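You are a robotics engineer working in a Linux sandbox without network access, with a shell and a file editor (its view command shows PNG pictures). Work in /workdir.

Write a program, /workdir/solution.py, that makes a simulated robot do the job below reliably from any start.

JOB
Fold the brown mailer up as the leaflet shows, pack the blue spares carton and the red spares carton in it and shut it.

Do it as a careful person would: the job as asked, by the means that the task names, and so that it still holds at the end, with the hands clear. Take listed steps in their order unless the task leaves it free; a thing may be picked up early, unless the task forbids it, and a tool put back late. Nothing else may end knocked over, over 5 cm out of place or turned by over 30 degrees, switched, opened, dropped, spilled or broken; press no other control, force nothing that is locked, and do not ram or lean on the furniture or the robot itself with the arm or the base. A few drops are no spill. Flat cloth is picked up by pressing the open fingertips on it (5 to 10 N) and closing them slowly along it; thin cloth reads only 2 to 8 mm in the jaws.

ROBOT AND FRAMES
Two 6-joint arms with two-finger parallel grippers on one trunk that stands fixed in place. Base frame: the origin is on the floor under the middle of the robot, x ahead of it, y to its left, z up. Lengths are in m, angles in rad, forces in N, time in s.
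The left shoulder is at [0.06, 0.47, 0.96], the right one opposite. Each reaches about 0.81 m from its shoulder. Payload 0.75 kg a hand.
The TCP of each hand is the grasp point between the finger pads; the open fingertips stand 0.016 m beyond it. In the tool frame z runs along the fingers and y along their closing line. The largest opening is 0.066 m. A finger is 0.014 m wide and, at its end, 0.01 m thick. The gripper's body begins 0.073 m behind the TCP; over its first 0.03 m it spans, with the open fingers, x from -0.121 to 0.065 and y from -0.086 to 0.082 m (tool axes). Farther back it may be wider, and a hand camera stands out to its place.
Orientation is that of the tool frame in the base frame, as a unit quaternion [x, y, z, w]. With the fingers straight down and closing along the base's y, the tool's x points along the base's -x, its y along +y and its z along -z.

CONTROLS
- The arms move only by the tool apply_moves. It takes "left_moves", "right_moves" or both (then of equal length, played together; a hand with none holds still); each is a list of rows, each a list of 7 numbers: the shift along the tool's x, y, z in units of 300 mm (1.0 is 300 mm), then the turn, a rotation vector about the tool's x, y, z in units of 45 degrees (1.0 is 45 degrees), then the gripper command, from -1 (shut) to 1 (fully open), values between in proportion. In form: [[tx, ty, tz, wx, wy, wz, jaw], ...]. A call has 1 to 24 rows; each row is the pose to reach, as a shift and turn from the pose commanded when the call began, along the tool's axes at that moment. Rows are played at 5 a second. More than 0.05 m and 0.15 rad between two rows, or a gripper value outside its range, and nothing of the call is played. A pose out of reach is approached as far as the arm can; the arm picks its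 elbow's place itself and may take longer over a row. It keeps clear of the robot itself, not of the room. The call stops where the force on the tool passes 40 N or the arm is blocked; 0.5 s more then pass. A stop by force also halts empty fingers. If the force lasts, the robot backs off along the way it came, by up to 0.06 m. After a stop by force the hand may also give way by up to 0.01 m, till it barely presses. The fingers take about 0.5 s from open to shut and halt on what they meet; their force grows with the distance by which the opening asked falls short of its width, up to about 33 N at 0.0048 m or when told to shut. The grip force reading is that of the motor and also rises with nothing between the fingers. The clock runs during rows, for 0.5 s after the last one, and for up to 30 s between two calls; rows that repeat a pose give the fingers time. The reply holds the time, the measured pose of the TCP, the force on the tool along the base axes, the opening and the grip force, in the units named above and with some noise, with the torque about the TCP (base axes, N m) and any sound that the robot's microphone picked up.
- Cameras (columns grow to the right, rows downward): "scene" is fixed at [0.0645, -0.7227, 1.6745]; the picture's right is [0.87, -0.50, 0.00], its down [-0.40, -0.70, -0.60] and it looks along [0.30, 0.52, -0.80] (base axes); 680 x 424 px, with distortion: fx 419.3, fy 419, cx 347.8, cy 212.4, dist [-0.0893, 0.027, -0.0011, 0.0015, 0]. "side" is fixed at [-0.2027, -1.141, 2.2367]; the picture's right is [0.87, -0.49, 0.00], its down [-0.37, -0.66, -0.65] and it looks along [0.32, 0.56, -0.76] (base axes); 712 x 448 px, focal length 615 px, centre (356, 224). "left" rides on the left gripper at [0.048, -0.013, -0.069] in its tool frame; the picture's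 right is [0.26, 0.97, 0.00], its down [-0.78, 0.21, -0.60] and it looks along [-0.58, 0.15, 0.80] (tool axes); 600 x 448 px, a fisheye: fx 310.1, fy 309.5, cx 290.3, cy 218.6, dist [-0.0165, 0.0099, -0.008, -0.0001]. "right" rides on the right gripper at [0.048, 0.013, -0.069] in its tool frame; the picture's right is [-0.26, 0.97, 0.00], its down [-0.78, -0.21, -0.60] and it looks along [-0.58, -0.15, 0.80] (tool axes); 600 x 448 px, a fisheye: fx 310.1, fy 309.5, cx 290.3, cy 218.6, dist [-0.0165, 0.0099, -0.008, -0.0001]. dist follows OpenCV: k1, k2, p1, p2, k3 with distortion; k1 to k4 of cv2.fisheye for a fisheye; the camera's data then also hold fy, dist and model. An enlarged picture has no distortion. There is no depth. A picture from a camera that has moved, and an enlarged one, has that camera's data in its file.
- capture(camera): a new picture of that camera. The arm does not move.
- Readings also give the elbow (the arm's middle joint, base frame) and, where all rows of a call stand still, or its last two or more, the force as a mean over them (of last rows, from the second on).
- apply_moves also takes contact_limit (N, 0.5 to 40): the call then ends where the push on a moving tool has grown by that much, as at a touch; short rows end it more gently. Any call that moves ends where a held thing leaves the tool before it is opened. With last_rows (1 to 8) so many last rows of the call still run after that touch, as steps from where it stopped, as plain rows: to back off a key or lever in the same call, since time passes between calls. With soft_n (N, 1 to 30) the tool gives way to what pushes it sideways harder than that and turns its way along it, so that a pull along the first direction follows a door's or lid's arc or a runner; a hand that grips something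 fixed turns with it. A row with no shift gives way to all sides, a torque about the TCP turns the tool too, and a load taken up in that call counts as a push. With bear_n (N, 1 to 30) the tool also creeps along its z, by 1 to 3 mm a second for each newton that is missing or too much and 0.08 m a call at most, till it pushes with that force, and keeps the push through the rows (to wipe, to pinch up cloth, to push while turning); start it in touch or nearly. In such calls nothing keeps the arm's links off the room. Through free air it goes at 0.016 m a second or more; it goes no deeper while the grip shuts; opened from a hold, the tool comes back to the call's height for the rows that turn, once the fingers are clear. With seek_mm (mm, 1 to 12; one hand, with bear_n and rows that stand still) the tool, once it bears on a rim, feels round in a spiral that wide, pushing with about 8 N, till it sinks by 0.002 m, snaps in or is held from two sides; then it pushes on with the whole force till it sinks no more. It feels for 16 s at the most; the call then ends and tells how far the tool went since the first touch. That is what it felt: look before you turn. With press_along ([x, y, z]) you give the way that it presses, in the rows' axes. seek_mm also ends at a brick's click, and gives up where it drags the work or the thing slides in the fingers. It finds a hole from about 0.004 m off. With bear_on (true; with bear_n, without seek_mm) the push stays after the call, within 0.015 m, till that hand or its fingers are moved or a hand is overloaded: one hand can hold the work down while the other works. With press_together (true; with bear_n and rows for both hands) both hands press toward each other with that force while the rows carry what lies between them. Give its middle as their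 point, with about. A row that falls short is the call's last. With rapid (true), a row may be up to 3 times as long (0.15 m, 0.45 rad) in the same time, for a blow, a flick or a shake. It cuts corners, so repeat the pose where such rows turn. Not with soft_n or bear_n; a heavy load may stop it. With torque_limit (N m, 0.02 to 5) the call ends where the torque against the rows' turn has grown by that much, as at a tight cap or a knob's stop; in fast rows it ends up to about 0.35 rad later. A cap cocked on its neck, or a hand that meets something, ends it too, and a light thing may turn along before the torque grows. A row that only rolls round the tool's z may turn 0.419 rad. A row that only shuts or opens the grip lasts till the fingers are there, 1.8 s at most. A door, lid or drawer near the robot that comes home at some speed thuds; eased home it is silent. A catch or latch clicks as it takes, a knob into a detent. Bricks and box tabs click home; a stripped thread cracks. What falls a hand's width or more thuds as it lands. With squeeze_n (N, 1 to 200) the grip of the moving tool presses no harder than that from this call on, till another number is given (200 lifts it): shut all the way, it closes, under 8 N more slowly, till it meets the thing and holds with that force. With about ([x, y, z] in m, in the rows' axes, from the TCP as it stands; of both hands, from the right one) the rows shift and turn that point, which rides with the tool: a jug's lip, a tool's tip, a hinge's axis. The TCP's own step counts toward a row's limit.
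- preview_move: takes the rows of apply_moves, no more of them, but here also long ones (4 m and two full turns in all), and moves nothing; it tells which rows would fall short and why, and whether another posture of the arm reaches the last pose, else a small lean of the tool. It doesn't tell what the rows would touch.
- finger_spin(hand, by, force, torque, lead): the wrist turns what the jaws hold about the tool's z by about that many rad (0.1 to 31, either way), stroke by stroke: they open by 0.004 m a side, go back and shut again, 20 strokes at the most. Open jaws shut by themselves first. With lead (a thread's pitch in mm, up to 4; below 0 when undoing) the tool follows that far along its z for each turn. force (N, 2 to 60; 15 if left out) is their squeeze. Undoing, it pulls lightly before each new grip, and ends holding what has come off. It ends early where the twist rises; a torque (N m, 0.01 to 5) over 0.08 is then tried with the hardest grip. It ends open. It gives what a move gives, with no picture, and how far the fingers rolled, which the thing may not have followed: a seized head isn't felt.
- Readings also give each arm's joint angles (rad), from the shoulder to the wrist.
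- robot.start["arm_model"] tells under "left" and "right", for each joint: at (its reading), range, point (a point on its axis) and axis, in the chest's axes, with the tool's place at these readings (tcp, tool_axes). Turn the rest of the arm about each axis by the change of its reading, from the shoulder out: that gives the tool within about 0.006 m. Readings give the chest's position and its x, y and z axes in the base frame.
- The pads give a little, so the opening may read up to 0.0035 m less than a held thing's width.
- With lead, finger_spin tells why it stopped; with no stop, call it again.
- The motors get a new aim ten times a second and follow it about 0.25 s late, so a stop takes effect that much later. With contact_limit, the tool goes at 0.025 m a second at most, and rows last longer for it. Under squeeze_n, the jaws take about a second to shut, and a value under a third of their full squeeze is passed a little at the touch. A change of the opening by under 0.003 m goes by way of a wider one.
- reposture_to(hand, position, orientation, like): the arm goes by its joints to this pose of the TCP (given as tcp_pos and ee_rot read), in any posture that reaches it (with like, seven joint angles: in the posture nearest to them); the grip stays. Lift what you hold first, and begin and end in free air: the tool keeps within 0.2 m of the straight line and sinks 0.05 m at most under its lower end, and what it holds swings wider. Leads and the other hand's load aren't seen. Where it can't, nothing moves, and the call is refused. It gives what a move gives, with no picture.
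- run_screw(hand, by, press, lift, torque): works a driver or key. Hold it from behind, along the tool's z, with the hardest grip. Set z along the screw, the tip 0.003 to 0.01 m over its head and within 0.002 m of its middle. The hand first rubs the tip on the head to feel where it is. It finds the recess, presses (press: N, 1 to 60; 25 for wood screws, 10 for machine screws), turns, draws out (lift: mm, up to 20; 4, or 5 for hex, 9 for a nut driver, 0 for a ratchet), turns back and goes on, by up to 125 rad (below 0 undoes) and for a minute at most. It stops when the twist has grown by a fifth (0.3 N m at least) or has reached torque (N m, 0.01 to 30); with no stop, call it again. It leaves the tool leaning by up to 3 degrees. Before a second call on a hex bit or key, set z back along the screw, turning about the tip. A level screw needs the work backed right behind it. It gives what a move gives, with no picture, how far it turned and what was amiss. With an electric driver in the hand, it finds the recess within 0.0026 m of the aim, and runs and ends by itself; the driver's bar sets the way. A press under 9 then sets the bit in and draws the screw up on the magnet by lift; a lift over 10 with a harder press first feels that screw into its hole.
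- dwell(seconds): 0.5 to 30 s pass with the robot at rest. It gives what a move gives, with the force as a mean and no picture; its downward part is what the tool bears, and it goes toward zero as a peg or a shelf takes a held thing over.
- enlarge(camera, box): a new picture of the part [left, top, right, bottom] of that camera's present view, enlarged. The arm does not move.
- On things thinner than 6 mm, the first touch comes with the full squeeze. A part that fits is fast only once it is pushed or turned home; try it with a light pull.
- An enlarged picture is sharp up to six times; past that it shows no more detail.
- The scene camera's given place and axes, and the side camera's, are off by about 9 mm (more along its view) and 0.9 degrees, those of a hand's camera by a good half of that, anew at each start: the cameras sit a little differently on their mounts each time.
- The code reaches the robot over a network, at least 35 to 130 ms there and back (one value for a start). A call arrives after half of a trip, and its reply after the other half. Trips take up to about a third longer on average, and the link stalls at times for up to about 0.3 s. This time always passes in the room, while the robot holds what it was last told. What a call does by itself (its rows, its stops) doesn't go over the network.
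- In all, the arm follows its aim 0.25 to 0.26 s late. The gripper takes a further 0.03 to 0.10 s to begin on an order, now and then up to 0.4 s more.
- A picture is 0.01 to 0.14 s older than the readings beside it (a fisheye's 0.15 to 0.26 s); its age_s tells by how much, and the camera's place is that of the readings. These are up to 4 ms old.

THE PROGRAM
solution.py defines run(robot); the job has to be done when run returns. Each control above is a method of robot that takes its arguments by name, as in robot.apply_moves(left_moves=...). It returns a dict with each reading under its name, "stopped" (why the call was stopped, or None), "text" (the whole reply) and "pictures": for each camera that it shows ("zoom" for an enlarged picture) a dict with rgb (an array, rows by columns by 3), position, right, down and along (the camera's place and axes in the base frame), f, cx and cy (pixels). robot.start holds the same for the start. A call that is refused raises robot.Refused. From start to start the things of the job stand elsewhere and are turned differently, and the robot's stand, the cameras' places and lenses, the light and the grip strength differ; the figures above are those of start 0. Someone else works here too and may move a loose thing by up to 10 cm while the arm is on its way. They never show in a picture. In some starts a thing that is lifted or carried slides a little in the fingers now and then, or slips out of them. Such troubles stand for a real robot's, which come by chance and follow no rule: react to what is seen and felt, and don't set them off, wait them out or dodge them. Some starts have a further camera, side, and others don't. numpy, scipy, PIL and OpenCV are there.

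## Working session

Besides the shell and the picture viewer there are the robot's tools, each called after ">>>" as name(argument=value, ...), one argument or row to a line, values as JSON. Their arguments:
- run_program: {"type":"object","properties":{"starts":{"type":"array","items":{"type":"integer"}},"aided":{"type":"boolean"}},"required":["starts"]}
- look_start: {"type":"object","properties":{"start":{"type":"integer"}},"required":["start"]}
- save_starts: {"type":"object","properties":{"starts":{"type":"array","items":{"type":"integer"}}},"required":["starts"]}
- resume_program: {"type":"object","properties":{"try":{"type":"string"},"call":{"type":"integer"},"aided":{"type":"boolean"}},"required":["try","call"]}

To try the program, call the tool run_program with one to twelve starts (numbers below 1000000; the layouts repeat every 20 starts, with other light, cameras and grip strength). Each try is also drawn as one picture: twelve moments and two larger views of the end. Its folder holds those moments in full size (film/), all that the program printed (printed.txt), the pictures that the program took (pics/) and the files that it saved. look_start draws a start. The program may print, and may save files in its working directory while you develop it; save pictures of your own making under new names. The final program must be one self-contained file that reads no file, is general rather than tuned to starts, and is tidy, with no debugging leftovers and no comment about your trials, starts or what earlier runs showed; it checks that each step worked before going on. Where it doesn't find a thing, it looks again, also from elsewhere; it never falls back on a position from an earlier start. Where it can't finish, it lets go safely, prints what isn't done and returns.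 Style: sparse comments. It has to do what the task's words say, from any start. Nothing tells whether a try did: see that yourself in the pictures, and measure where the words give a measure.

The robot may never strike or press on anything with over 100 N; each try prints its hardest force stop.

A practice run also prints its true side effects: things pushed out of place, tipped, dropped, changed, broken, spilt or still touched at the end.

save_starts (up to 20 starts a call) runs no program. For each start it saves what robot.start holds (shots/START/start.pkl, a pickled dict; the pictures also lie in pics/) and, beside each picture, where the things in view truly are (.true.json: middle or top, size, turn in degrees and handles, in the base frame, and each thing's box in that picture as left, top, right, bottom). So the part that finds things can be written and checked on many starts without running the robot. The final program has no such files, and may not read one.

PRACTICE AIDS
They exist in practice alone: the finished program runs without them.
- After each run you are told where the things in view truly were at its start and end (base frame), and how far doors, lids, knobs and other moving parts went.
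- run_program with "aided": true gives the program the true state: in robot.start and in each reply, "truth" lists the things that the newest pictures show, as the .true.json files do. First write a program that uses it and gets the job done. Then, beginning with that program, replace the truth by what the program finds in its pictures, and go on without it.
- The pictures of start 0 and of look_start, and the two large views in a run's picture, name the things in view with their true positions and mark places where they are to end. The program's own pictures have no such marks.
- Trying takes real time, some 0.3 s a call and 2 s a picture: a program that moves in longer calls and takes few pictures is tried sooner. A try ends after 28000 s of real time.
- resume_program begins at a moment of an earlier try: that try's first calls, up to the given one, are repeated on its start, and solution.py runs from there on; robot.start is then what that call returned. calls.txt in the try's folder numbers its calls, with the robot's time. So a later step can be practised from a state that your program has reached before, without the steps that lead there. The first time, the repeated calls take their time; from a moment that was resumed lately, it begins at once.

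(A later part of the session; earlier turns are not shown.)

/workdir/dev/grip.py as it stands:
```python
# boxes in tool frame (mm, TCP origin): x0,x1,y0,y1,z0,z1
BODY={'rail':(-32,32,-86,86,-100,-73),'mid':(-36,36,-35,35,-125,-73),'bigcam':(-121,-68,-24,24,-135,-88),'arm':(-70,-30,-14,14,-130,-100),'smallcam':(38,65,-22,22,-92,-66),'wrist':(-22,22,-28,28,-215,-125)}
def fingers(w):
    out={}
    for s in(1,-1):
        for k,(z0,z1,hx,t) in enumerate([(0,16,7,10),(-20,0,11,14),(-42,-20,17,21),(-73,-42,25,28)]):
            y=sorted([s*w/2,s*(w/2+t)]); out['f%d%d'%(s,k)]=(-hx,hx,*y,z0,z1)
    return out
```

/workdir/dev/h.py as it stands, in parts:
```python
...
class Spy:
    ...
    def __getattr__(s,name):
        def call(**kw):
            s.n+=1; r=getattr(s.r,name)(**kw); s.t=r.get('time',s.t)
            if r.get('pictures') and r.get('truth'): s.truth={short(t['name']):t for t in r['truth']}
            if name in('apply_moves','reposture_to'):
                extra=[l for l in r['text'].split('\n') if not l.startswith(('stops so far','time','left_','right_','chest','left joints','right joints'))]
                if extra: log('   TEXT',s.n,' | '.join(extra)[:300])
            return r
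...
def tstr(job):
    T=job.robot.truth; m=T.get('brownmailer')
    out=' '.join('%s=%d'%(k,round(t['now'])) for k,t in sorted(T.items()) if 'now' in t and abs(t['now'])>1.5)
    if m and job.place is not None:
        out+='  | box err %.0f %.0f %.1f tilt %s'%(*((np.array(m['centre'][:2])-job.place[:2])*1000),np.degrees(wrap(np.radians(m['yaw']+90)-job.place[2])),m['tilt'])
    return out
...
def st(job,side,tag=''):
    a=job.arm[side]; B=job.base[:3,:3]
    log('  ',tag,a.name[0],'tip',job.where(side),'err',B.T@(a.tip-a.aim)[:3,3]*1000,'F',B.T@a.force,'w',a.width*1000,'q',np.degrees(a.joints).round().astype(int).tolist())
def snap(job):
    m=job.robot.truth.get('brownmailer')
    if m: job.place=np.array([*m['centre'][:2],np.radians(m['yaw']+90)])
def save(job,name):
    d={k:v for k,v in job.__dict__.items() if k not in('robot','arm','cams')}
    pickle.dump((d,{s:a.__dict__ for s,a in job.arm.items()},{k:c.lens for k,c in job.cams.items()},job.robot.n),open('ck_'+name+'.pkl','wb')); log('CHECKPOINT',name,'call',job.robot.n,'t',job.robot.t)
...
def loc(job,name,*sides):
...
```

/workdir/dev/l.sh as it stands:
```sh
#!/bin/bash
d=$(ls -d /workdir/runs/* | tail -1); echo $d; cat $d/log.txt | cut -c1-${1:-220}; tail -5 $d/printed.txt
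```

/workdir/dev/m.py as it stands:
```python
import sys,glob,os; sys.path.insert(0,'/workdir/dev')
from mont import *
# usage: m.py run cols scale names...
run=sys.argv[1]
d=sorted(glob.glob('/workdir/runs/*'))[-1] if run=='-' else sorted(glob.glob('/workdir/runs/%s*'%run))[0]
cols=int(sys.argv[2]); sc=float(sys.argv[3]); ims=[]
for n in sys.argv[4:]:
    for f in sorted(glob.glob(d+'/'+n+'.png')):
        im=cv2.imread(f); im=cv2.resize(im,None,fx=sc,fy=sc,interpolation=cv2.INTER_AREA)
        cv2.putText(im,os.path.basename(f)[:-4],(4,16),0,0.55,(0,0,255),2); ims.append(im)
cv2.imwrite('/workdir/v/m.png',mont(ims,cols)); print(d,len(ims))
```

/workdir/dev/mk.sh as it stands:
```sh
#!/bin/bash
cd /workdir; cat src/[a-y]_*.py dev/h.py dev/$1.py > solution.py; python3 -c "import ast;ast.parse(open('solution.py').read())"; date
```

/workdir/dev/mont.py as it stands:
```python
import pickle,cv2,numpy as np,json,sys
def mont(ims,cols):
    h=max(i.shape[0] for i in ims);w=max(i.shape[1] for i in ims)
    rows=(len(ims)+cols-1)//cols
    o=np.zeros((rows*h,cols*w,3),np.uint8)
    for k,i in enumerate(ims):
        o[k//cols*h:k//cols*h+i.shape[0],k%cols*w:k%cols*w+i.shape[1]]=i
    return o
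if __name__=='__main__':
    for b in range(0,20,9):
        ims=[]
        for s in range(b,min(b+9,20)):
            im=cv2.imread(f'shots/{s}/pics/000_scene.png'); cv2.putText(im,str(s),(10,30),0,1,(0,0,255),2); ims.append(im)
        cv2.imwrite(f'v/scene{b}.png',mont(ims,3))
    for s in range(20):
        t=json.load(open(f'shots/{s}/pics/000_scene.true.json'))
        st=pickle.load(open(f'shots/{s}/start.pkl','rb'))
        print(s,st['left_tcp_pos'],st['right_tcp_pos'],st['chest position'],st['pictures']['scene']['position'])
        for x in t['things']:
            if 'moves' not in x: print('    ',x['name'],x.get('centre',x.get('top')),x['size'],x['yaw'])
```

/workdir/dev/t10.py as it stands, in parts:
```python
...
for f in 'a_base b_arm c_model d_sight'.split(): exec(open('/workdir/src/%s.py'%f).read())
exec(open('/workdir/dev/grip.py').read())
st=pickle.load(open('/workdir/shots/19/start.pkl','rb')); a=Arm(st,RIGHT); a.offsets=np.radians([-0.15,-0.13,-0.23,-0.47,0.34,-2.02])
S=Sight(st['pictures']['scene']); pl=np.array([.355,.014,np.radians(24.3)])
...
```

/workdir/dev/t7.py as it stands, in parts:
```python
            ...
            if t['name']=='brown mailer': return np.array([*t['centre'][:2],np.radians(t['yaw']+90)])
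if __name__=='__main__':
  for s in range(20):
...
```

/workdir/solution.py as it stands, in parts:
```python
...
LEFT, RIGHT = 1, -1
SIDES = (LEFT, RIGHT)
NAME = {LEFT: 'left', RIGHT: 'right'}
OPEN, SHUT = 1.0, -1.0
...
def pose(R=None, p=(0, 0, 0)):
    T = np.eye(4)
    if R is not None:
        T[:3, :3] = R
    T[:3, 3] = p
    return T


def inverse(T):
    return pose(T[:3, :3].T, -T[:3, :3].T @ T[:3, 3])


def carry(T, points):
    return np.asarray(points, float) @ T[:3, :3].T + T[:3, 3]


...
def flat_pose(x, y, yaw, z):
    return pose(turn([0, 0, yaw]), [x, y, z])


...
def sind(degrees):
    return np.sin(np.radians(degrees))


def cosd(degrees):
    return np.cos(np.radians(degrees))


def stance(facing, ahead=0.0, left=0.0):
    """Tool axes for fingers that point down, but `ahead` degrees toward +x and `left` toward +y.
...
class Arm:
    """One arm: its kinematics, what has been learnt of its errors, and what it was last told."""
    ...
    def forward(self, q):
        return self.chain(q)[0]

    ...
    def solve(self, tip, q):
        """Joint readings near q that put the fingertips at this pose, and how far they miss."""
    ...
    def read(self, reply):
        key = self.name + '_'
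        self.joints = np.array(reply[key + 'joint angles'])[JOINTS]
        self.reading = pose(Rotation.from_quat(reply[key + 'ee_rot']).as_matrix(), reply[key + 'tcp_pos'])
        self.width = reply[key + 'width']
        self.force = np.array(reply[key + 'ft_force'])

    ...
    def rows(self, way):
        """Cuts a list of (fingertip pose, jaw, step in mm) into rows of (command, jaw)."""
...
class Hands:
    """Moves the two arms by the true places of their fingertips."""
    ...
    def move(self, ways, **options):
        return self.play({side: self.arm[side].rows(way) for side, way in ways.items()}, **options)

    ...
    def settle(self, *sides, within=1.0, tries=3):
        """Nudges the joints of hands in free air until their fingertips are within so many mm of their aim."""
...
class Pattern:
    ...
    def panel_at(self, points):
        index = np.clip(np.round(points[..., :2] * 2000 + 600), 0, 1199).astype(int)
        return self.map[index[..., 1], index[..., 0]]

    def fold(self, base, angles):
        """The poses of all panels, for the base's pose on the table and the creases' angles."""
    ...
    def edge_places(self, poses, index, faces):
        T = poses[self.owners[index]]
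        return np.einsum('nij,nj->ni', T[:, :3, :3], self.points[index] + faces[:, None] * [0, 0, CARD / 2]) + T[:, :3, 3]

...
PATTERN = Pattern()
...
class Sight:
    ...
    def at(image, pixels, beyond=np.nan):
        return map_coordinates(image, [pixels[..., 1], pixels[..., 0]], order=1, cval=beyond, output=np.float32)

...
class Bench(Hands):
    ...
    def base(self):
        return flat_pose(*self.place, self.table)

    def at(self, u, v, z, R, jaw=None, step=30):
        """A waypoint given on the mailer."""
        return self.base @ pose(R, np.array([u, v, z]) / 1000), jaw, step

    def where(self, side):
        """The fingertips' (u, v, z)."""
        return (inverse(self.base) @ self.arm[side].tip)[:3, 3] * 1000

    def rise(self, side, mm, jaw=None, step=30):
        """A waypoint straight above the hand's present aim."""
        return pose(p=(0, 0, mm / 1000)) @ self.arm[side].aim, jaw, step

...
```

View /workdir/v/m.png

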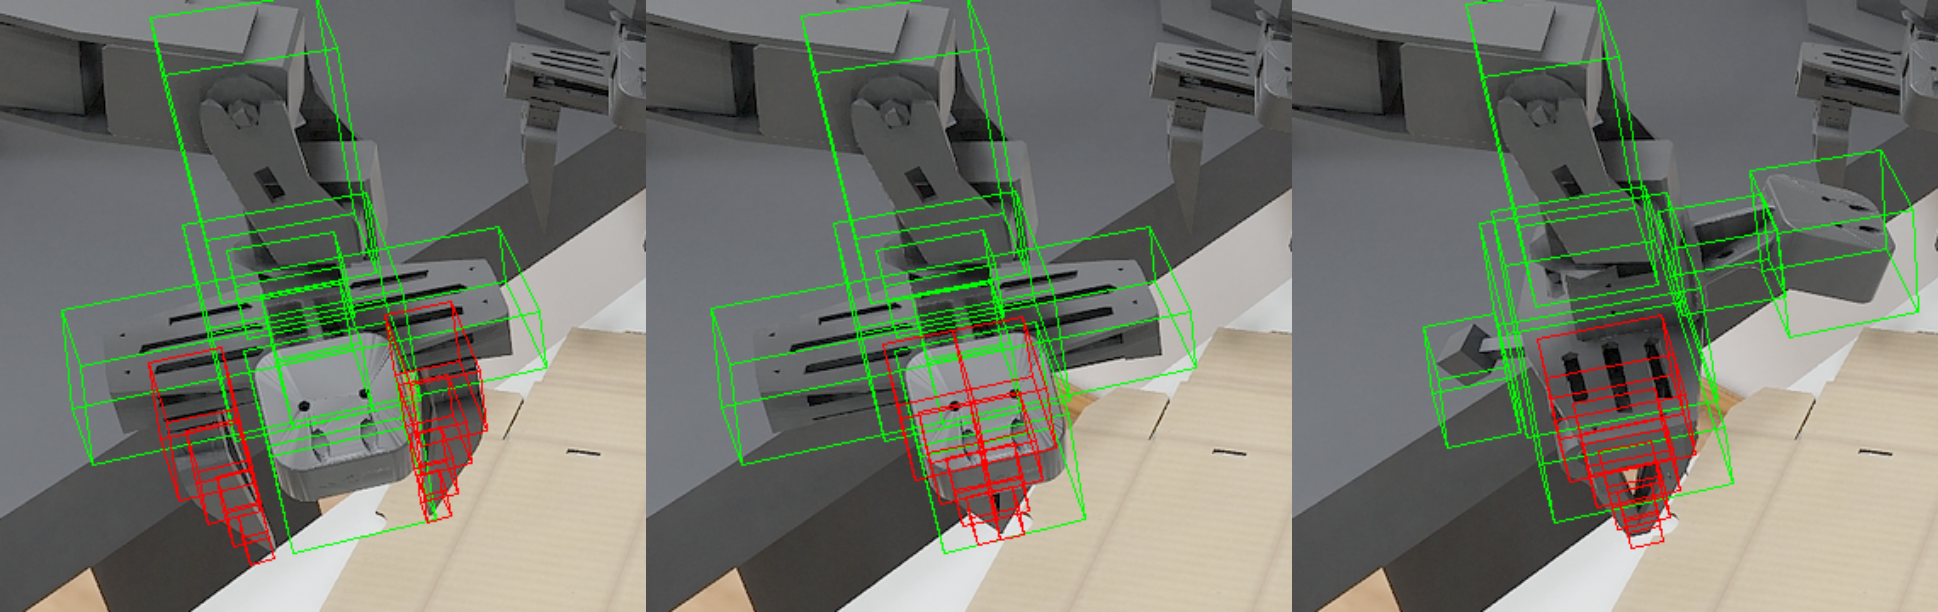

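```bash
cd /workdir; cat > dev/dry.py <<'E'
"""dry run of solution.py: reach, wrist posture, clearances. usage: dry.py [x y yaw]"""
import os,sys,pickle; os.chdir('/workdir/v')
exec(open('/workdir/solution.py').read()); exec(open('/workdir/dev/grip.py').read())
DRY=True
_g=np.mgrid[-110:262:4,-218:219:4].reshape(2,-1).T/1000; _g=np.column_stack([_g,np.zeros(len(_g))]); _o=PATTERN.panel_at(_g)
CP=np.vstack([_g[_o>=0],PATTERN.points]); CO=np.r_[_o[_o>=0],PATTERN.owners]
def boxdist(P,b):
    lo=np.array(b[0::2]); hi=np.array(b[1::2]); d=np.maximum(lo-P,P-hi)
    return np.where((d<0).all(1),d.max(1),np.linalg.norm(np.maximum(d,0),axis=1))
def boxpts(b,n=5): return np.stack(np.meshgrid(*[np.linspace(b[2*k],b[2*k+1],max(2,int((b[2*k+1]-b[2*k])/12)+2)) for k in range(3)]),-1).reshape(-1,3)
def parts(jaw): return {**BODY,**fingers((jaw+1)*33)}
def nm(n): return n if isinstance(n,str) else NAME[n[1]][0]+'.'+n[0]
def card_gap(j,T,jaw,angles=None,which=None):
    poses=PATTERN.fold(j.base,j.angles if angles is None else angles); M=poses[CO]; P=np.einsum('nij,nj->ni',M[:,:3,:3],CP)+M[:,:3,3]
    Q=carry(inverse(T),P)*1000; out=[]
    for n,b in parts(jaw).items():
        if which and not which(n): continue
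        d=boxdist(Q,b); k=d.argmin(); out.append((round(d[k]-1.5),n,nm(PATTERN.names[CO[k]])))
    return min(out)
def hand_gap(Ta,ja,Tb,jb):
    P=np.vstack([boxpts(b) for b in parts(ja).values()]); Q=carry(inverse(Tb)@Ta,P/1000)*1000
    return min((round(boxdist(Q,b).min()),n) for n,b in parts(jb).items())
def play(j,rows,**o):
    n=max(len(r) for r in rows.values()); hh=(999,); rep={}
    for k in range(n):
        cur={s:(j.arm[s].trace[min(k,len(j.arm[s].trace)-1)] if s in rows and j.arm[s].trace else (j.arm[s].q,j.arm[s].jaw)) for s in SIDES}
        T={s:j.arm[s].forward(cur[s][0]+j.arm[s].offsets) for s in SIDES}
        hh=min(hh,hand_gap(T[LEFT],cur[LEFT][1],T[RIGHT],cur[RIGHT][1]))
        for s in rows:
            P=carry(T[s],np.vstack([boxpts(b) for b in BODY.values()])/1000)
            rep.setdefault(s,[]).append((cur[s][0],card_gap(j,T[s],cur[s][1],which=lambda n:n in BODY),card_gap(j,T[s],cur[s][1],which=lambda n:n not in BODY),P[:,2].min()-j.table,P[:,0].min()))
    txt=''
    for s,r in rep.items():
        Q=np.degrees([x[0] for x in r]); a=j.arm[s]
        txt+=' | %s ->%s q3>%d q4 %d..%d q5>%d q6 %d..%d body%s fing%s z%d x%.2f'%(NAME[s][0],((inverse(j.base)@a.aim)[:3,3]*1000).round().astype(int).tolist(),Q[:,2].min(),Q[:,3].min(),Q[:,3].max(),np.abs(Q[:,4]).min(),Q[:,5].min(),Q[:,5].max(),min(x[1] for x in r),min(x[2] for x in r),min(x[3] for x in r)*1000,min(x[4] for x in r))
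        a.joints=a.q.copy(); a.reading=a.forward(a.q); a.width=(a.jaw+1)*.033; a.trace=[]
    print('%2d hh%d'%(n,hh[0])+txt.replace("'",'').replace(', ',',')); j.reply={'stopped':None,'text':''}; return True
_rows=Arm.rows; _cmd=Arm.command
def command(a,q):
    a.trace=getattr(a,'trace',[])+[(q,a.jaw)]; return _cmd(a,q)
Arm.command=command; Arm.trace=[]; Hands.play=play; Hands.settle=lambda *a,**k:None
def jump(j,side,tip,like=None):
    a=j.arm[side]; q0=a.q; q,m=a.solve(tip,a.q if like is None else like); assert m<.002,'jump out of reach'
    for k in range(1,11): a.command(q0+(q-q0)*k/10)
    a.aim=tip; print('J',end=''); play(j,{side:[0]*10})
Hands.jump=jump
def _no(*a,**k): pass
watch=hand=st=save=loc=snap=_no
log=lambda *a:print('   #',*a)
_load=load
def load(robot,cls,run,name):
    j=_load(robot,cls,run,name)
    if len(sys.argv)>3: j.place=np.array([float(sys.argv[1]),float(sys.argv[2]),np.radians(float(sys.argv[3]))])
    return j
class Fake:
    start=pickle.load(open('/workdir/shots/19/start.pkl','rb')); Refused=Exception
if __name__=='__main__': run(Fake())
E
echo "DRY=False" >> dev/h.py
cat > dev/x2.py <<'E'
def drag2(j,goal,depth=6):
    R=stance(0); G={s:pose(R,(0,s*0.122,0.003-depth/1000)) for s in SIDES}
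    j.move({s:[(j.base@pose(p=(0,0,.07))@G[s],SHUT,30),(j.base@pose(p=(0,0,.016))@G[s],None,15),(j.base@G[s],None,4)] for s in SIDES})
    path=[j.place+(np.array(goal)-j.place)*k/12 for k in range(1,13)]
    j.move({s:[(flat_pose(*p,j.table)@G[s],None,30) for p in path] for s in SIDES}); j.place=np.array(goal)
    j.move({s:[j.rise(s,15,step=5),j.rise(s,100,OPEN)] for s in SIDES})
def run(robot):
    j=load(robot,Bench,'015','flat')
    drag2(j,(0.33,0.135,np.radians(18))); loc(j,'a',LEFT,RIGHT)
    Rh=stance(90,12,24); Rl=stance(-90,6,-3)
    j.move({RIGHT:[j.at(-5,-15,70,Rh,SHUT),j.at(-5,-15,16,Rh,step=15),j.at(-5,-15,-2,Rh,step=4)],LEFT:[j.at(180,150,110,stance(-90,5,0),OPEN)]}); st(j,RIGHT)
    loc(j,'a',LEFT); save(j,'held')
    j.move({LEFT:[j.at(274,45,40,Rl,SHUT),j.at(274,45,8,Rl,step=10)]}); st(j,LEFT)
    for k in range(3): j.settle(LEFT,tries=1); st(j,LEFT,'settle')
    j.move({LEFT:[j.at(274,45,-1,Rl,step=2)]}); st(j,LEFT); z=j.where(LEFT)[2]
    j.move({LEFT:[j.at(264,45,z-.3,Rl,step=2)]}); st(j,LEFT); watch(j,'b')
    def A(t,r,step=30): return j.at(51.5+9+r*cosd(t),45,z+r*sind(t),stance(-90,max(6-t/3,-10),-3),step=step)
    j.move({LEFT:[A(3,204,2)]+[A(t,204) for t in range(6,16,3)]}); st(j,LEFT); watch(j,'c')
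    j.move({LEFT:[A(t,204) for t in range(18,40,3)]}); st(j,LEFT); watch(j,'d')
    j.move({LEFT:[A(t,203) for t in range(42,70,3)]}); st(j,LEFT); watch(j,'e')
    j.move({LEFT:[A(t,203) for t in range(66,39,-3)]+[A(36,225,8),j.at(200,130,170,stance(-90,5,0),OPEN)]}); watch(j,'f'); loc(j,'g',LEFT)
    save(j,'lift')
E
dev/mk.sh x2; python3 dev/dry.py
```

```text
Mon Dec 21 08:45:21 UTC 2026
24 hh49 | l ->[0,122,-3] q3>108 q4 -5..1 q5>39 q6 -48..42 body(76,smallcam,l.front ear) fing(-6,f-10,l.outer) z78 x0.25 | r ->[0,-122,-3] q3>59 q4 0..0 q5>62 q6 30..52 body(76,smallcam,r.outer) fing(-6,f10,r.outer) z79 x0.27
12 hh72 | l ->[-51,160,-3] q3>114 q4 0..0 q5>31 q6 43..57 body(76,smallcam,l.front ear) fing(-6,f-10,l.outer) z78 x0.22 | r ->[3,-78,-3] q3>46 q4 0..0 q5>62 q6 41..51 body(76,smallcam,r.front ear) fing(-6,f-10,base) z78 x0.30
 6 hh72 | l ->[0,122,97] q3>124 q4 0..0 q5>32 q6 57..57 body(81,smallcam,l.front ear) fing(-1,f-10,l.outer) z83 x0.22 | r ->[0,-122,97] q3>41 q4 0..0 q5>71 q6 41..41 body(81,smallcam,r.front ear) fing(-1,f-10,r.outer) z83 x0.30
24 hh36 | r ->[-5,-15,-2] q3>43 q4 -1..13 q5>38 q6 -52..36 body(38,smallcam,r.outer) fing(-6,f10,base) z40 x0.23 | l ->[180,150,110] q3>104 q4 -4..0 q5>51 q6 -53..49 body(176,smallcam,l.front ear) fing(95,f-10,base) z179 x0.23
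10 hh122 | l ->[274,45,8] q3>67 q4 -3..-1 q5>55 q6 -53..-52 body(83,rail,l.wing) fing(4,f-10,tuck) z83 x0.37
 5 hh125 | l ->[274,45,-1] q3>68 q4 -2..-2 q5>56 q6 -52..-52 body(74,rail,l.wing) fing(1,f-10,tuck) z74 x0.47
 6 hh115 | l ->[264,45,-1] q3>68 q4 -2..-2 q5>54 q6 -52..-51 body(73,rail,l.wing) fing(-5,f-10,tuck) z74 x0.46
10 hh116 | l ->[258,45,52] q3>66 q4 -2..1 q5>55 q6 -54..-51 body(75,smallcam,tuck) fing(-3,f-10,tuck) z76 x0.46
 8 hh125 | l ->[219,45,127] q3>64 q4 2..6 q5>68 q6 -55..-54 body(139,smallcam,tuck) fing(59,f-10,tuck) z140 x0.44
10 hh117 | l ->[133,45,189] q3>64 q4 7..9 q5>83 q6 -54..-48 body(208,smallcam,tuck) fing(130,f10,tuck) z209 x0.37
17 hh121 | l ->[200,130,170] q3>57 q4 -3..9 q5>68 q6 -55..-49 body(207,smallcam,tuck) fing(127,f10,tuck) z206 x0.37
```

>>> resume_program(
  try="015_start19",
  call=55,
  aided=true,
)

```text
start 19: the program ran to its end; ended at 128 s after 23 calls; force stops 0; side effects: mailer is still touched; picture: runs/019_start19/film.png
truly, at the start (base frame, m): brown mailer middle [0.351, 0.015, 0.741], turned -65.0 degrees; blue spares carton middle [0.625, -0.107, 0.748], turned 157.0 degrees; brown mailer inside top [0.354, 0.017, 0.743], turned -65.0 degrees; red spares carton middle [0.524, -0.144, 0.748], turned -38.0 degrees; brown mailer right inner wall middle [0.429, -0.154, 0.741], turned to -0.0 degrees (shut 90.0, open 0.0); brown mailer right wall top middle [0.416, -0.126, 0.741], turned to -0.0 degrees (shut 90.0, open 0.0); brown mailer right outer wall middle [0.402, -0.096, 0.741], turned to -0.0 degrees (shut 90.0, open 0.0); brown mailer right front ear middle [0.326, -0.12, 0.741], turned to -0.0 degrees (shut 90.0, open 0.0); fifth rib middle [0.459, -0.373, 0.762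], turned 0.0 degrees; third rib middle [0.491, -0.369, 0.762], turned 0.0 degrees; brown mailer left outer wall middle [0.3, 0.126, 0.741], turned to -0.0 degrees (shut 90.0, open 0.0); brown mailer right back ear middle [0.47, -0.054, 0.741], turned to 0.0 degrees (shut 90.0, open 0.0); brown mailer left wall top middle [0.286, 0.156, 0.741], turned to -0.0 degrees (shut 90.0, open 0.0); brown mailer left back ear middle [0.376, 0.15, 0.741], turned to 0.0 degrees (shut 90.0, open 0.0); brown mailer left inner wall middle [0.273, 0.184, 0.741], turned to -0.0 degrees (shut 90.0, open 0.0); seventh rib middle [0.523, -0.377, 0.762], turned 0.0 degrees
truly, at the end (base frame, m): brown mailer middle [0.337, 0.138, 0.741], turned -73.0 degrees; blue spares carton middle [0.625, -0.107, 0.748], turned 157.0 degrees; brown mailer inside top [0.341, 0.14, 0.743], turned -73.0 degrees; red spares carton middle [0.524, -0.144, 0.748], turned -38.0 degrees; brown mailer front wall middle [0.261, 0.115, 0.742], turned to 0.2 degrees (shut 90.0, open 0.0); brown mailer back wall middle [0.414, 0.162, 0.743], turned to 3.4 degrees (shut 90.0, open 0.0); brown mailer right outer wall middle [0.373, 0.021, 0.742], turned to 0.0 degrees (shut 90.0, open 0.0); brown mailer right front ear middle [0.294, 0.008, 0.742], turned to 0.1 degrees (shut 90.0, open 0.0); brown mailer right back ear middle [0.446, 0.054, 0.743], turned to 0.1 degrees (shut 90.0, open 0.0); brown mailer right wall top middle [0.382, -0.01, 0.742], turned to 0.8 degrees (shut 90.0, open 0.0); brown mailer left outer wall middle [0.302, 0.256, 0.742], turned to 0.0 degrees (shut 90.0, open 0.0); brown mailer left front ear middle [0.229, 0.223, 0.742], turned to 0.1 degrees (shut 90.0, open 0.0); brown mailer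 left back ear middle [0.38, 0.269, 0.743], turned to 0.1 degrees (shut 90.0, open 0.0); brown mailer right inner wall middle [0.392, -0.04, 0.742], turned to 0.0 degrees (shut 90.0, open 0.0); brown mailer lid middle [0.49, 0.185, 0.746], turned to -1.8 degrees (shut 90.0, open 0.0); brown mailer left wall top middle [0.292, 0.286, 0.742], turned to 0.5 degrees (shut 90.0, open 0.0)
truly, parts that move: brown mailer right inner wall turns from 90 (shut) to 0 (open) degrees: -0 at the start, -0 to -0 on the way, 0 at the end; brown mailer right wall top turns from 90 (shut) to 0 (open) degrees: -0 at the start, -0 to 0.9 on the way, 0.8 at the end; brown mailer right outer wall turns from 90 (shut) to 0 (open) degrees: -0 at the start, -0 to -0 on the way, 0 at the end; brown mailer right front ear turns from 90 (shut) to 0 (open) degrees: -0 at the start, -0 to 0.1 on the way, 0.1 at the end; brown mailer left outer wall turns from 90 (shut) to 0 (open) degrees: -0 at the start, -0 to -0 on the way, 0 at the end; brown mailer right back ear turns from 90 (shut) to 0 (open) degrees: 0 at the start, 0 to 0.1 on the way, 0.1 at the end; brown mailer left wall top turns from 90 (shut) to 0 (open) degrees: -0 at the start, -0 to 0.5 on the way, 0.5 at the end; brown mailer left back ear turns from 90 (shut) to 0 (open) degrees: 0 at the start, 0 to 0.1 on the way, 0.1 at the end
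```

```bash
cd /workdir; dev/l.sh 300; python3 dev/m.py - 4 0.7 '[b-f]' '[ag][lr]'
```

```text
/workdir/runs/019_start19
## a 60 moved [9.7, -2.6, -2.4] [(43, 181), (131, 191)]   | box err -6 -0 1.4 tilt 0
    r tip [-1.1, -11.9, 7.0] err [3.9, 3.1, 9.0] F [-7.9, -8.2, 7.7] w 0.2 q [62, 58, 57, 13, 38, -50]
## a 62 moved [2.4, 2.3, 0.5] [(232, 250)]   | box err -5 2 0.9 tilt 0
CHECKPOINT held call 62 t 107.7
    l tip [272.7, 45.8, 7.5] err [-1.3, 0.8, -0.5] F [-0.4, 0.7, 2.5] w 0.1 q [22, 54, 61, -2, 61, -55]
   settle l tip [272.7, 45.9, 5.5] err [-1.3, 0.9, -2.5] F [-10.6, 9.2, 2.4] w 0.1 q [22, 55, 61, -2, 61, -55]
   settle l tip [274.0, 43.9, 7.7] err [-0.0, -1.1, -0.3] F [6.7, -4.2, -5.0] w 0.1 q [22, 54, 60, -2, 61, -54]
   settle l tip [271.9, 46.6, 5.6] err [-2.1, 1.6, -2.4] F [12.1, -10.4, -4.4] w 0.1 q [22, 54, 61, -2, 61, -55]
    l tip [271.8, 47.7, 2.2] err [-2.2, 2.7, 3.2] F [-15.1, 11.1, 13.5] w 0.1 q [22, 55, 61, -2, 61, -55]
    l tip [270.2, 48.3, 2.6] err [6.2, 3.3, 0.7] F [14.0, -8.6, -5.1] w 0.1 q [22, 54, 63, -2, 59, -54]
## b 69   | box err -5 3 0.9 tilt 0
    l tip [262.5, 48.7, 55.8] err [4.9, 3.7, 0.9] F [2.2, -1.1, -4.2] w 0.1 q [21, 50, 58, 2, 71, -57]
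## c 71 B=9 Lid=8 T=2  | box err -5 3 0.9 tilt 0
    l tip [218.6, 43.9, 131.4] err [-0.5, -1.1, 0.8] F [13.7, -9.9, -1.6] w 0.1 q [23, 44, 56, 7, 86, -56]
## d 73 B=3 Lid=-2  | box err -5 3 0.9 tilt 0
    l tip [133.3, 43.7, 191.7] err [0.1, -1.3, 0.0] F [10.1, -9.5, -0.2] w 0.1 q [28, 29, 72, 9, 87, -51]
## e 75 B=3 Lid=-2  | box err -5 3 0.9 tilt 0
## f 77 B=3 Lid=-2  | box err -5 3 0.9 tilt 0
## g 78 moved [-2.3, 4.5, 0.2] [(208, 238)] B=3 Lid=-2  | box err -3 -1 0.7 tilt 0
CHECKPOINT lift call 78 t 128.0
/workdir/runs/019_start19 8
```

View /workdir/v/m.png

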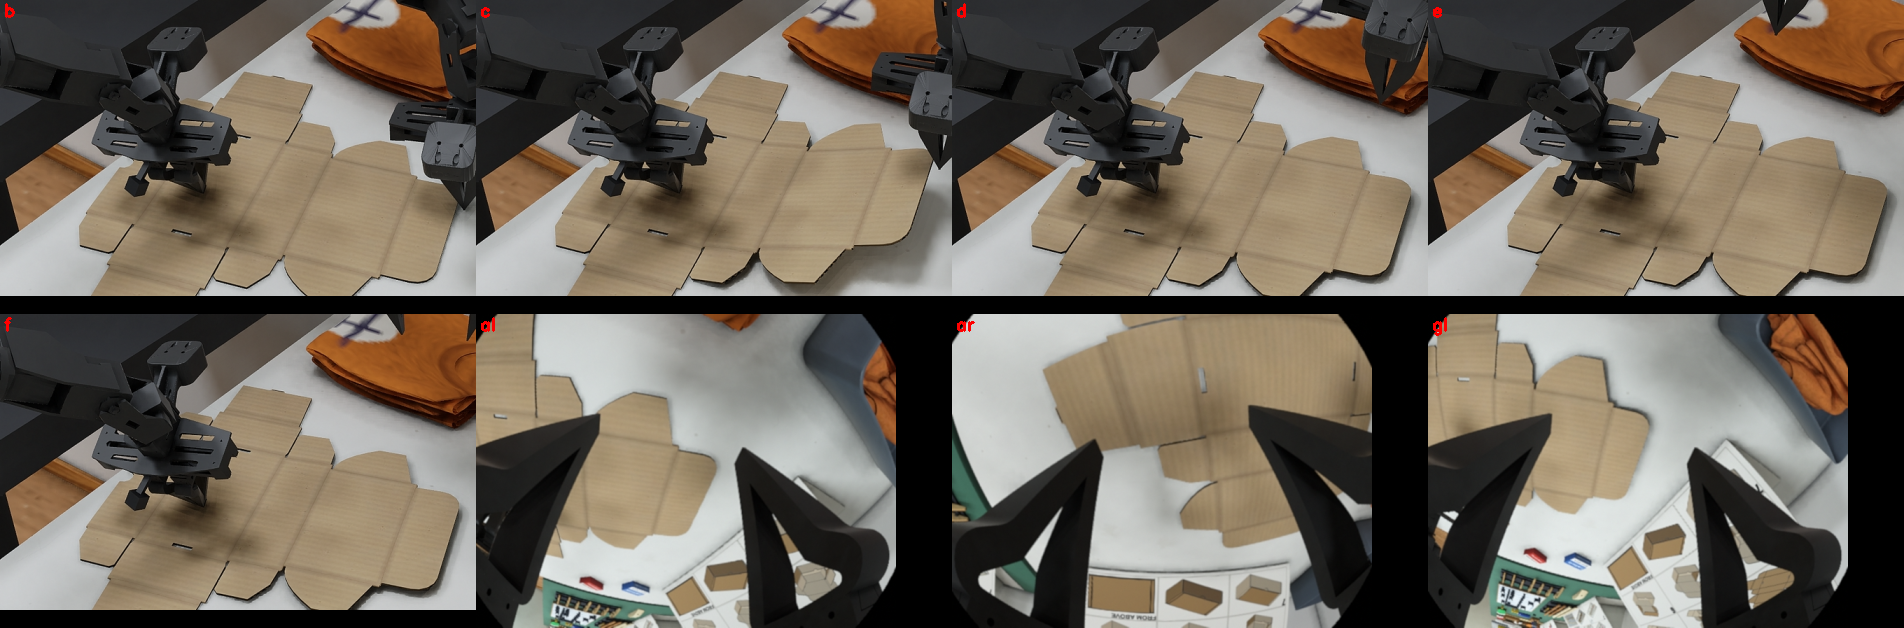

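```bash
cd /workdir; sed -i "s/if r.get('pictures') and r.get('truth')/if r.get('truth')/" dev/h.py
python3 - <<'E'
p='/workdir/dev/h.py'; s=open(p).read()
s=s.replace("""def snap(job):""","""def sa(job,side,tag=''):
    a=job.arm[side]; B=job.base[:3,:3]
    log('  ',tag,a.name[0],job.where(side),'e',B.T@(a.tip-a.aim)[:3,3]*1000,'w',a.width*1000,tstr(job))
def snap(job):""")
open(p,'w').write(s)
E
sed -i 's/^watch=hand=st=/watch=hand=st=sa=/' dev/dry.py
cat > dev/x2.py <<'E'
def run(robot):
    j=load(robot,Bench,'019','held')
    Rl=stance(-90,3,-3); watch(j,'a')
    for k,(cut,top) in enumerate(((4,42),(5,66))):
        j.move({LEFT:[j.at(276,45,40,Rl,SHUT),j.at(276,45,8,Rl,step=10),j.at(276,45,-1,Rl,step=2)]}); sa(j,LEFT); z=j.where(LEFT)[2]
        j.move({LEFT:[j.at(263,45,z-.6,Rl,step=2)]}); sa(j,LEFT)
        def A(t,r,step=30): return j.at(51.5+9+r*cosd(t),45,z+r*sind(t),Rl,step=step)
        for t in range(3,top,3 if k==0 else 6):
            j.move({LEFT:[A(t,209.5-cut,4 if t<4 else 11)]}); sa(j,LEFT,t)
        watch(j,'b%d'%k)
        j.move({LEFT:[A(t,205) for t in range(top-6,19,-6)]+[A(18,230,8)]}); sa(j,LEFT)
    j.move({LEFT:[j.at(240,130,150,stance(-90,5,0),OPEN)]}); loc(j,'g',LEFT)
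    save(j,'lift')
E
dev/mk.sh x2; python3 dev/dry.py | tail -3
```

```text
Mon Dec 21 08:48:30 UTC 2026
 2 hh115 | l ->[153,45,181] q3>77 q4 0..0 q5>74 q6 -47..-47 body(250,smallcam,l.wing) fing(172,f-10,lid) z253 x0.38
12 hh119 | l ->[279,45,70] q3>52 q4 0..0 q5>70 q6 -56..-47 body(146,smallcam,tuck) fing(67,f-10,tuck) z147 x0.39
 5 hh152 | l ->[240,130,150] q3>59 q4 -3..0 q5>70 q6 -59..-57 body(164,smallcam,tuck) fing(80,f-10,tuck) z163 x0.44
```

>>> resume_program(
  try="019_start19",
  call=62,
  aided=true,
)

```text
start 19: the program ran to its end; ended at 146 s after 35 calls; force stops 0; side effects: mailer is still touched; picture: runs/020_start19/film.png
truly, at the start (base frame, m): brown mailer middle [0.351, 0.015, 0.741], turned -65.0 degrees; blue spares carton middle [0.625, -0.107, 0.748], turned 157.0 degrees; brown mailer inside top [0.354, 0.017, 0.743], turned -65.0 degrees; red spares carton middle [0.524, -0.144, 0.748], turned -38.0 degrees; brown mailer right inner wall middle [0.429, -0.154, 0.741], turned to -0.0 degrees (shut 90.0, open 0.0); brown mailer right wall top middle [0.416, -0.126, 0.741], turned to -0.0 degrees (shut 90.0, open 0.0); brown mailer right outer wall middle [0.402, -0.096, 0.741], turned to -0.0 degrees (shut 90.0, open 0.0); brown mailer right front ear middle [0.326, -0.12, 0.741], turned to -0.0 degrees (shut 90.0, open 0.0); fifth rib middle [0.459, -0.373, 0.762], turned 0.0 degrees; third rib middle [0.491, -0.369, 0.762], turned 0.0 degrees; brown mailer left outer wall middle [0.3, 0.126, 0.741], turned to -0.0 degrees (shut 90.0, open 0.0); brown mailer right back ear middle [0.47, -0.054, 0.741], turned to 0.0 degrees (shut 90.0, open 0.0); brown mailer left wall top middle [0.286, 0.156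, 0.741], turned to -0.0 degrees (shut 90.0, open 0.0); brown mailer left back ear middle [0.376, 0.15, 0.741], turned to 0.0 degrees (shut 90.0, open 0.0); brown mailer left inner wall middle [0.273, 0.184, 0.741], turned to -0.0 degrees (shut 90.0, open 0.0); seventh rib middle [0.523, -0.377, 0.762], turned 0.0 degrees
truly, at the end (base frame, m): brown mailer middle [0.336, 0.138, 0.741], turned -72.0 degrees; blue spares carton middle [0.625, -0.107, 0.748], turned 157.0 degrees; brown mailer inside top [0.34, 0.139, 0.743], turned -72.0 degrees; red spares carton middle [0.524, -0.144, 0.748], turned -38.0 degrees; brown mailer front wall middle [0.26, 0.114, 0.742], turned to 0.1 degrees (shut 90.0, open 0.0); brown mailer back wall middle [0.413, 0.162, 0.741], turned to -0.0 degrees (shut 90.0, open 0.0); brown mailer right outer wall middle [0.373, 0.021, 0.742], turned to 0.0 degrees (shut 90.0, open 0.0); brown mailer right front ear middle [0.295, 0.007, 0.742], turned to 0.1 degrees (shut 90.0, open 0.0); brown mailer right back ear middle [0.446, 0.055, 0.742], turned to 0.1 degrees (shut 90.0, open 0.0); brown mailer right wall top middle [0.383, -0.01, 0.742], turned to 0.9 degrees (shut 90.0, open 0.0); brown mailer left outer wall middle [0.299, 0.255, 0.741], turned to 0.0 degrees (shut 90.0, open 0.0); brown mailer left front ear middle [0.227, 0.221, 0.742], turned to 0.1 degrees (shut 90.0, open 0.0); brown mailer left back ear middle [0.378, 0.269, 0.742], turned to 0.1 degrees (shut 90.0, open 0.0); brown mailer right inner wall middle [0.393, -0.04, 0.742], turned to 0.0 degrees (shut 90.0, open 0.0); brown mailer lid middle [0.488, 0.186, 0.742], turned to 0.1 degrees (shut 90.0, open 0.0); brown mailer left wall top middle [0.29, 0.286,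 0.742], turned to 0.5 degrees (shut 90.0, open 0.0)
truly, parts that move: brown mailer right inner wall turns from 90 (shut) to 0 (open) degrees: -0 at the start, -0 to -0 on the way, 0 at the end; brown mailer right wall top turns from 90 (shut) to 0 (open) degrees: -0 at the start, -0 to 0.9 on the way, 0.9 at the end; brown mailer right outer wall turns from 90 (shut) to 0 (open) degrees: -0 at the start, -0 to -0 on the way, 0 at the end; brown mailer right front ear turns from 90 (shut) to 0 (open) degrees: -0 at the start, -0 to 0.1 on the way, 0.1 at the end; brown mailer left outer wall turns from 90 (shut) to 0 (open) degrees: -0 at the start, -0 to -0 on the way, 0 at the end; brown mailer right back ear turns from 90 (shut) to 0 (open) degrees: 0 at the start, 0 to 0.1 on the way, 0.1 at the end; brown mailer left wall top turns from 90 (shut) to 0 (open) degrees: -0 at the start, -0 to 0.5 on the way, 0.5 at the end; brown mailer left back ear turns from 90 (shut) to 0 (open) degrees: 0 at the start, 0 to 0.1 on the way, 0.1 at the end
```

```bash
cd /workdir; dev/l.sh 130
```

```text
/workdir/runs/020_start19
## a 63   | box err -4 1 -0.1 tilt 0
    l [273.1, 46.7, 1.8] e [-2.9, 1.7, 2.8] w 0.1   | box err -4 2 -0.1 tilt 0
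    l [270.0, 48.6, 3.7] e [7.0, 3.6, 2.5] w 0.1   | box err -5 2 0.9 tilt 0
   3 l [269.5, 48.7, 13.1] e [3.8, 3.7, 0.6] w 0.1 B=2 Lid=2  | box err -5 2 0.9 tilt 0
   6 l [268.8, 49.0, 22.8] e [3.9, 4.0, -0.5] w 0.1 B=4 Lid=3  | box err -5 2 0.9 tilt 0
   9 l [267.5, 49.2, 33.6] e [4.0, 4.2, -0.3] w 0.1 B=5 Lid=4  | box err -5 2 0.9 tilt 0
   12 l [264.9, 49.7, 44.0] e [3.4, 4.7, -0.5] w 0.1 B=7 Lid=6  | box err -5 2 0.9 tilt 0
   15 l [259.5, 45.6, 55.4] e [0.5, 0.6, 0.5] w 0.1   | box err -5 2 0.9 tilt 0
   18 l [256.9, 46.4, 64.9] e [0.9, 1.4, -0.4] w 0.1   | box err -5 2 0.9 tilt 0
   21 l [253.5, 46.2, 74.8] e [1.2, 1.2, -0.6] w 0.1   | box err -5 2 0.9 tilt 0
   24 l [248.6, 45.6, 85.7] e [0.3, 0.6, 0.3] w 0.1   | box err -5 2 0.9 tilt 0
   27 l [244.3, 46.1, 94.8] e [0.7, 1.1, -0.3] w 0.1   | box err -5 2 0.9 tilt 0
   30 l [239.0, 45.5, 104.7] e [0.5, 0.5, 0.2] w 0.1   | box err -5 2 0.9 tilt 0
   33 l [233.0, 45.5, 113.8] e [0.1, 0.5, 0.1] w 0.1   | box err -5 2 0.9 tilt 0
   36 l [227.6, 44.4, 122.8] e [0.8, -0.6, 0.2] w 0.1   | box err -5 2 0.9 tilt 0
   39 l [221.1, 44.3, 131.1] e [0.9, -0.7, -0.0] w 0.1   | box err -5 2 0.9 tilt 0
## b0 79   | box err -5 2 0.9 tilt 0
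    l [278.0, 44.7, 72.6] e [-1.3, -0.3, -0.2] w 0.1   | box err -5 2 0.9 tilt 0
    l [273.8, 44.6, 1.9] e [-2.2, -0.4, 2.9] w 0.1   | box err -5 2 0.9 tilt 0
    l [269.2, 46.9, 4.3] e [6.2, 1.9, 3.0] w 0.1   | box err -6 3 0.9 tilt 0
   3 l [268.5, 47.2, 13.5] e [3.7, 2.2, 0.9] w 0.1 B=2 Lid=2  | box err -6 3 1.9 tilt 0
   9 l [262.0, 45.2, 35.3] e [-0.4, 0.2, 1.5] w 0.1   | box err -6 3 1.9 tilt 0
   15 l [258.0, 45.5, 56.3] e [-0.1, 0.5, 1.5] w 0.1   | box err -6 3 1.9 tilt 0
   21 l [251.0, 45.8, 75.2] e [-0.5, 0.8, 0.0] w 0.1   | box err -6 3 1.9 tilt 0
   27 l [242.4, 45.6, 95.2] e [-0.3, 0.6, 0.6] w 0.1   | box err -6 3 1.9 tilt 0
   33 l [231.9, 46.2, 113.9] e [-0.1, 1.2, 0.7] w 0.1   | box err -6 3 1.9 tilt 0
   39 l [218.6, 45.4, 131.0] e [-0.8, 0.4, 0.4] w 0.1   | box err -6 3 1.9 tilt 0
   45 l [204.8, 45.3, 146.5] e [-0.3, 0.3, 0.0] w 0.1   | box err -6 3 1.9 tilt 0
   51 l [188.6, 44.0, 159.9] e [-0.6, -1.0, -0.9] w 0.1   | box err -6 3 1.9 tilt 0
   57 l [171.1, 43.5, 173.6] e [-0.8, -1.5, 0.2] w 0.1   | box err -6 3 1.9 tilt 0
   63 l [153.1, 42.5, 184.6] e [-0.3, -2.5, 0.5] w 0.1   | box err -6 3 1.9 tilt 0
## b1 94   | box err -6 3 1.9 tilt 0
    l [279.0, 45.1, 72.1] e [-0.2, 0.1, -0.8] w 0.1   | box err -6 3 1.9 tilt 0
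## g 97 moved [-2.2, 1.7, 0.8] [(181, 195)]   | box err -4 2 1.1 tilt 0
CHECKPOINT lift call 97 t 146.4
```

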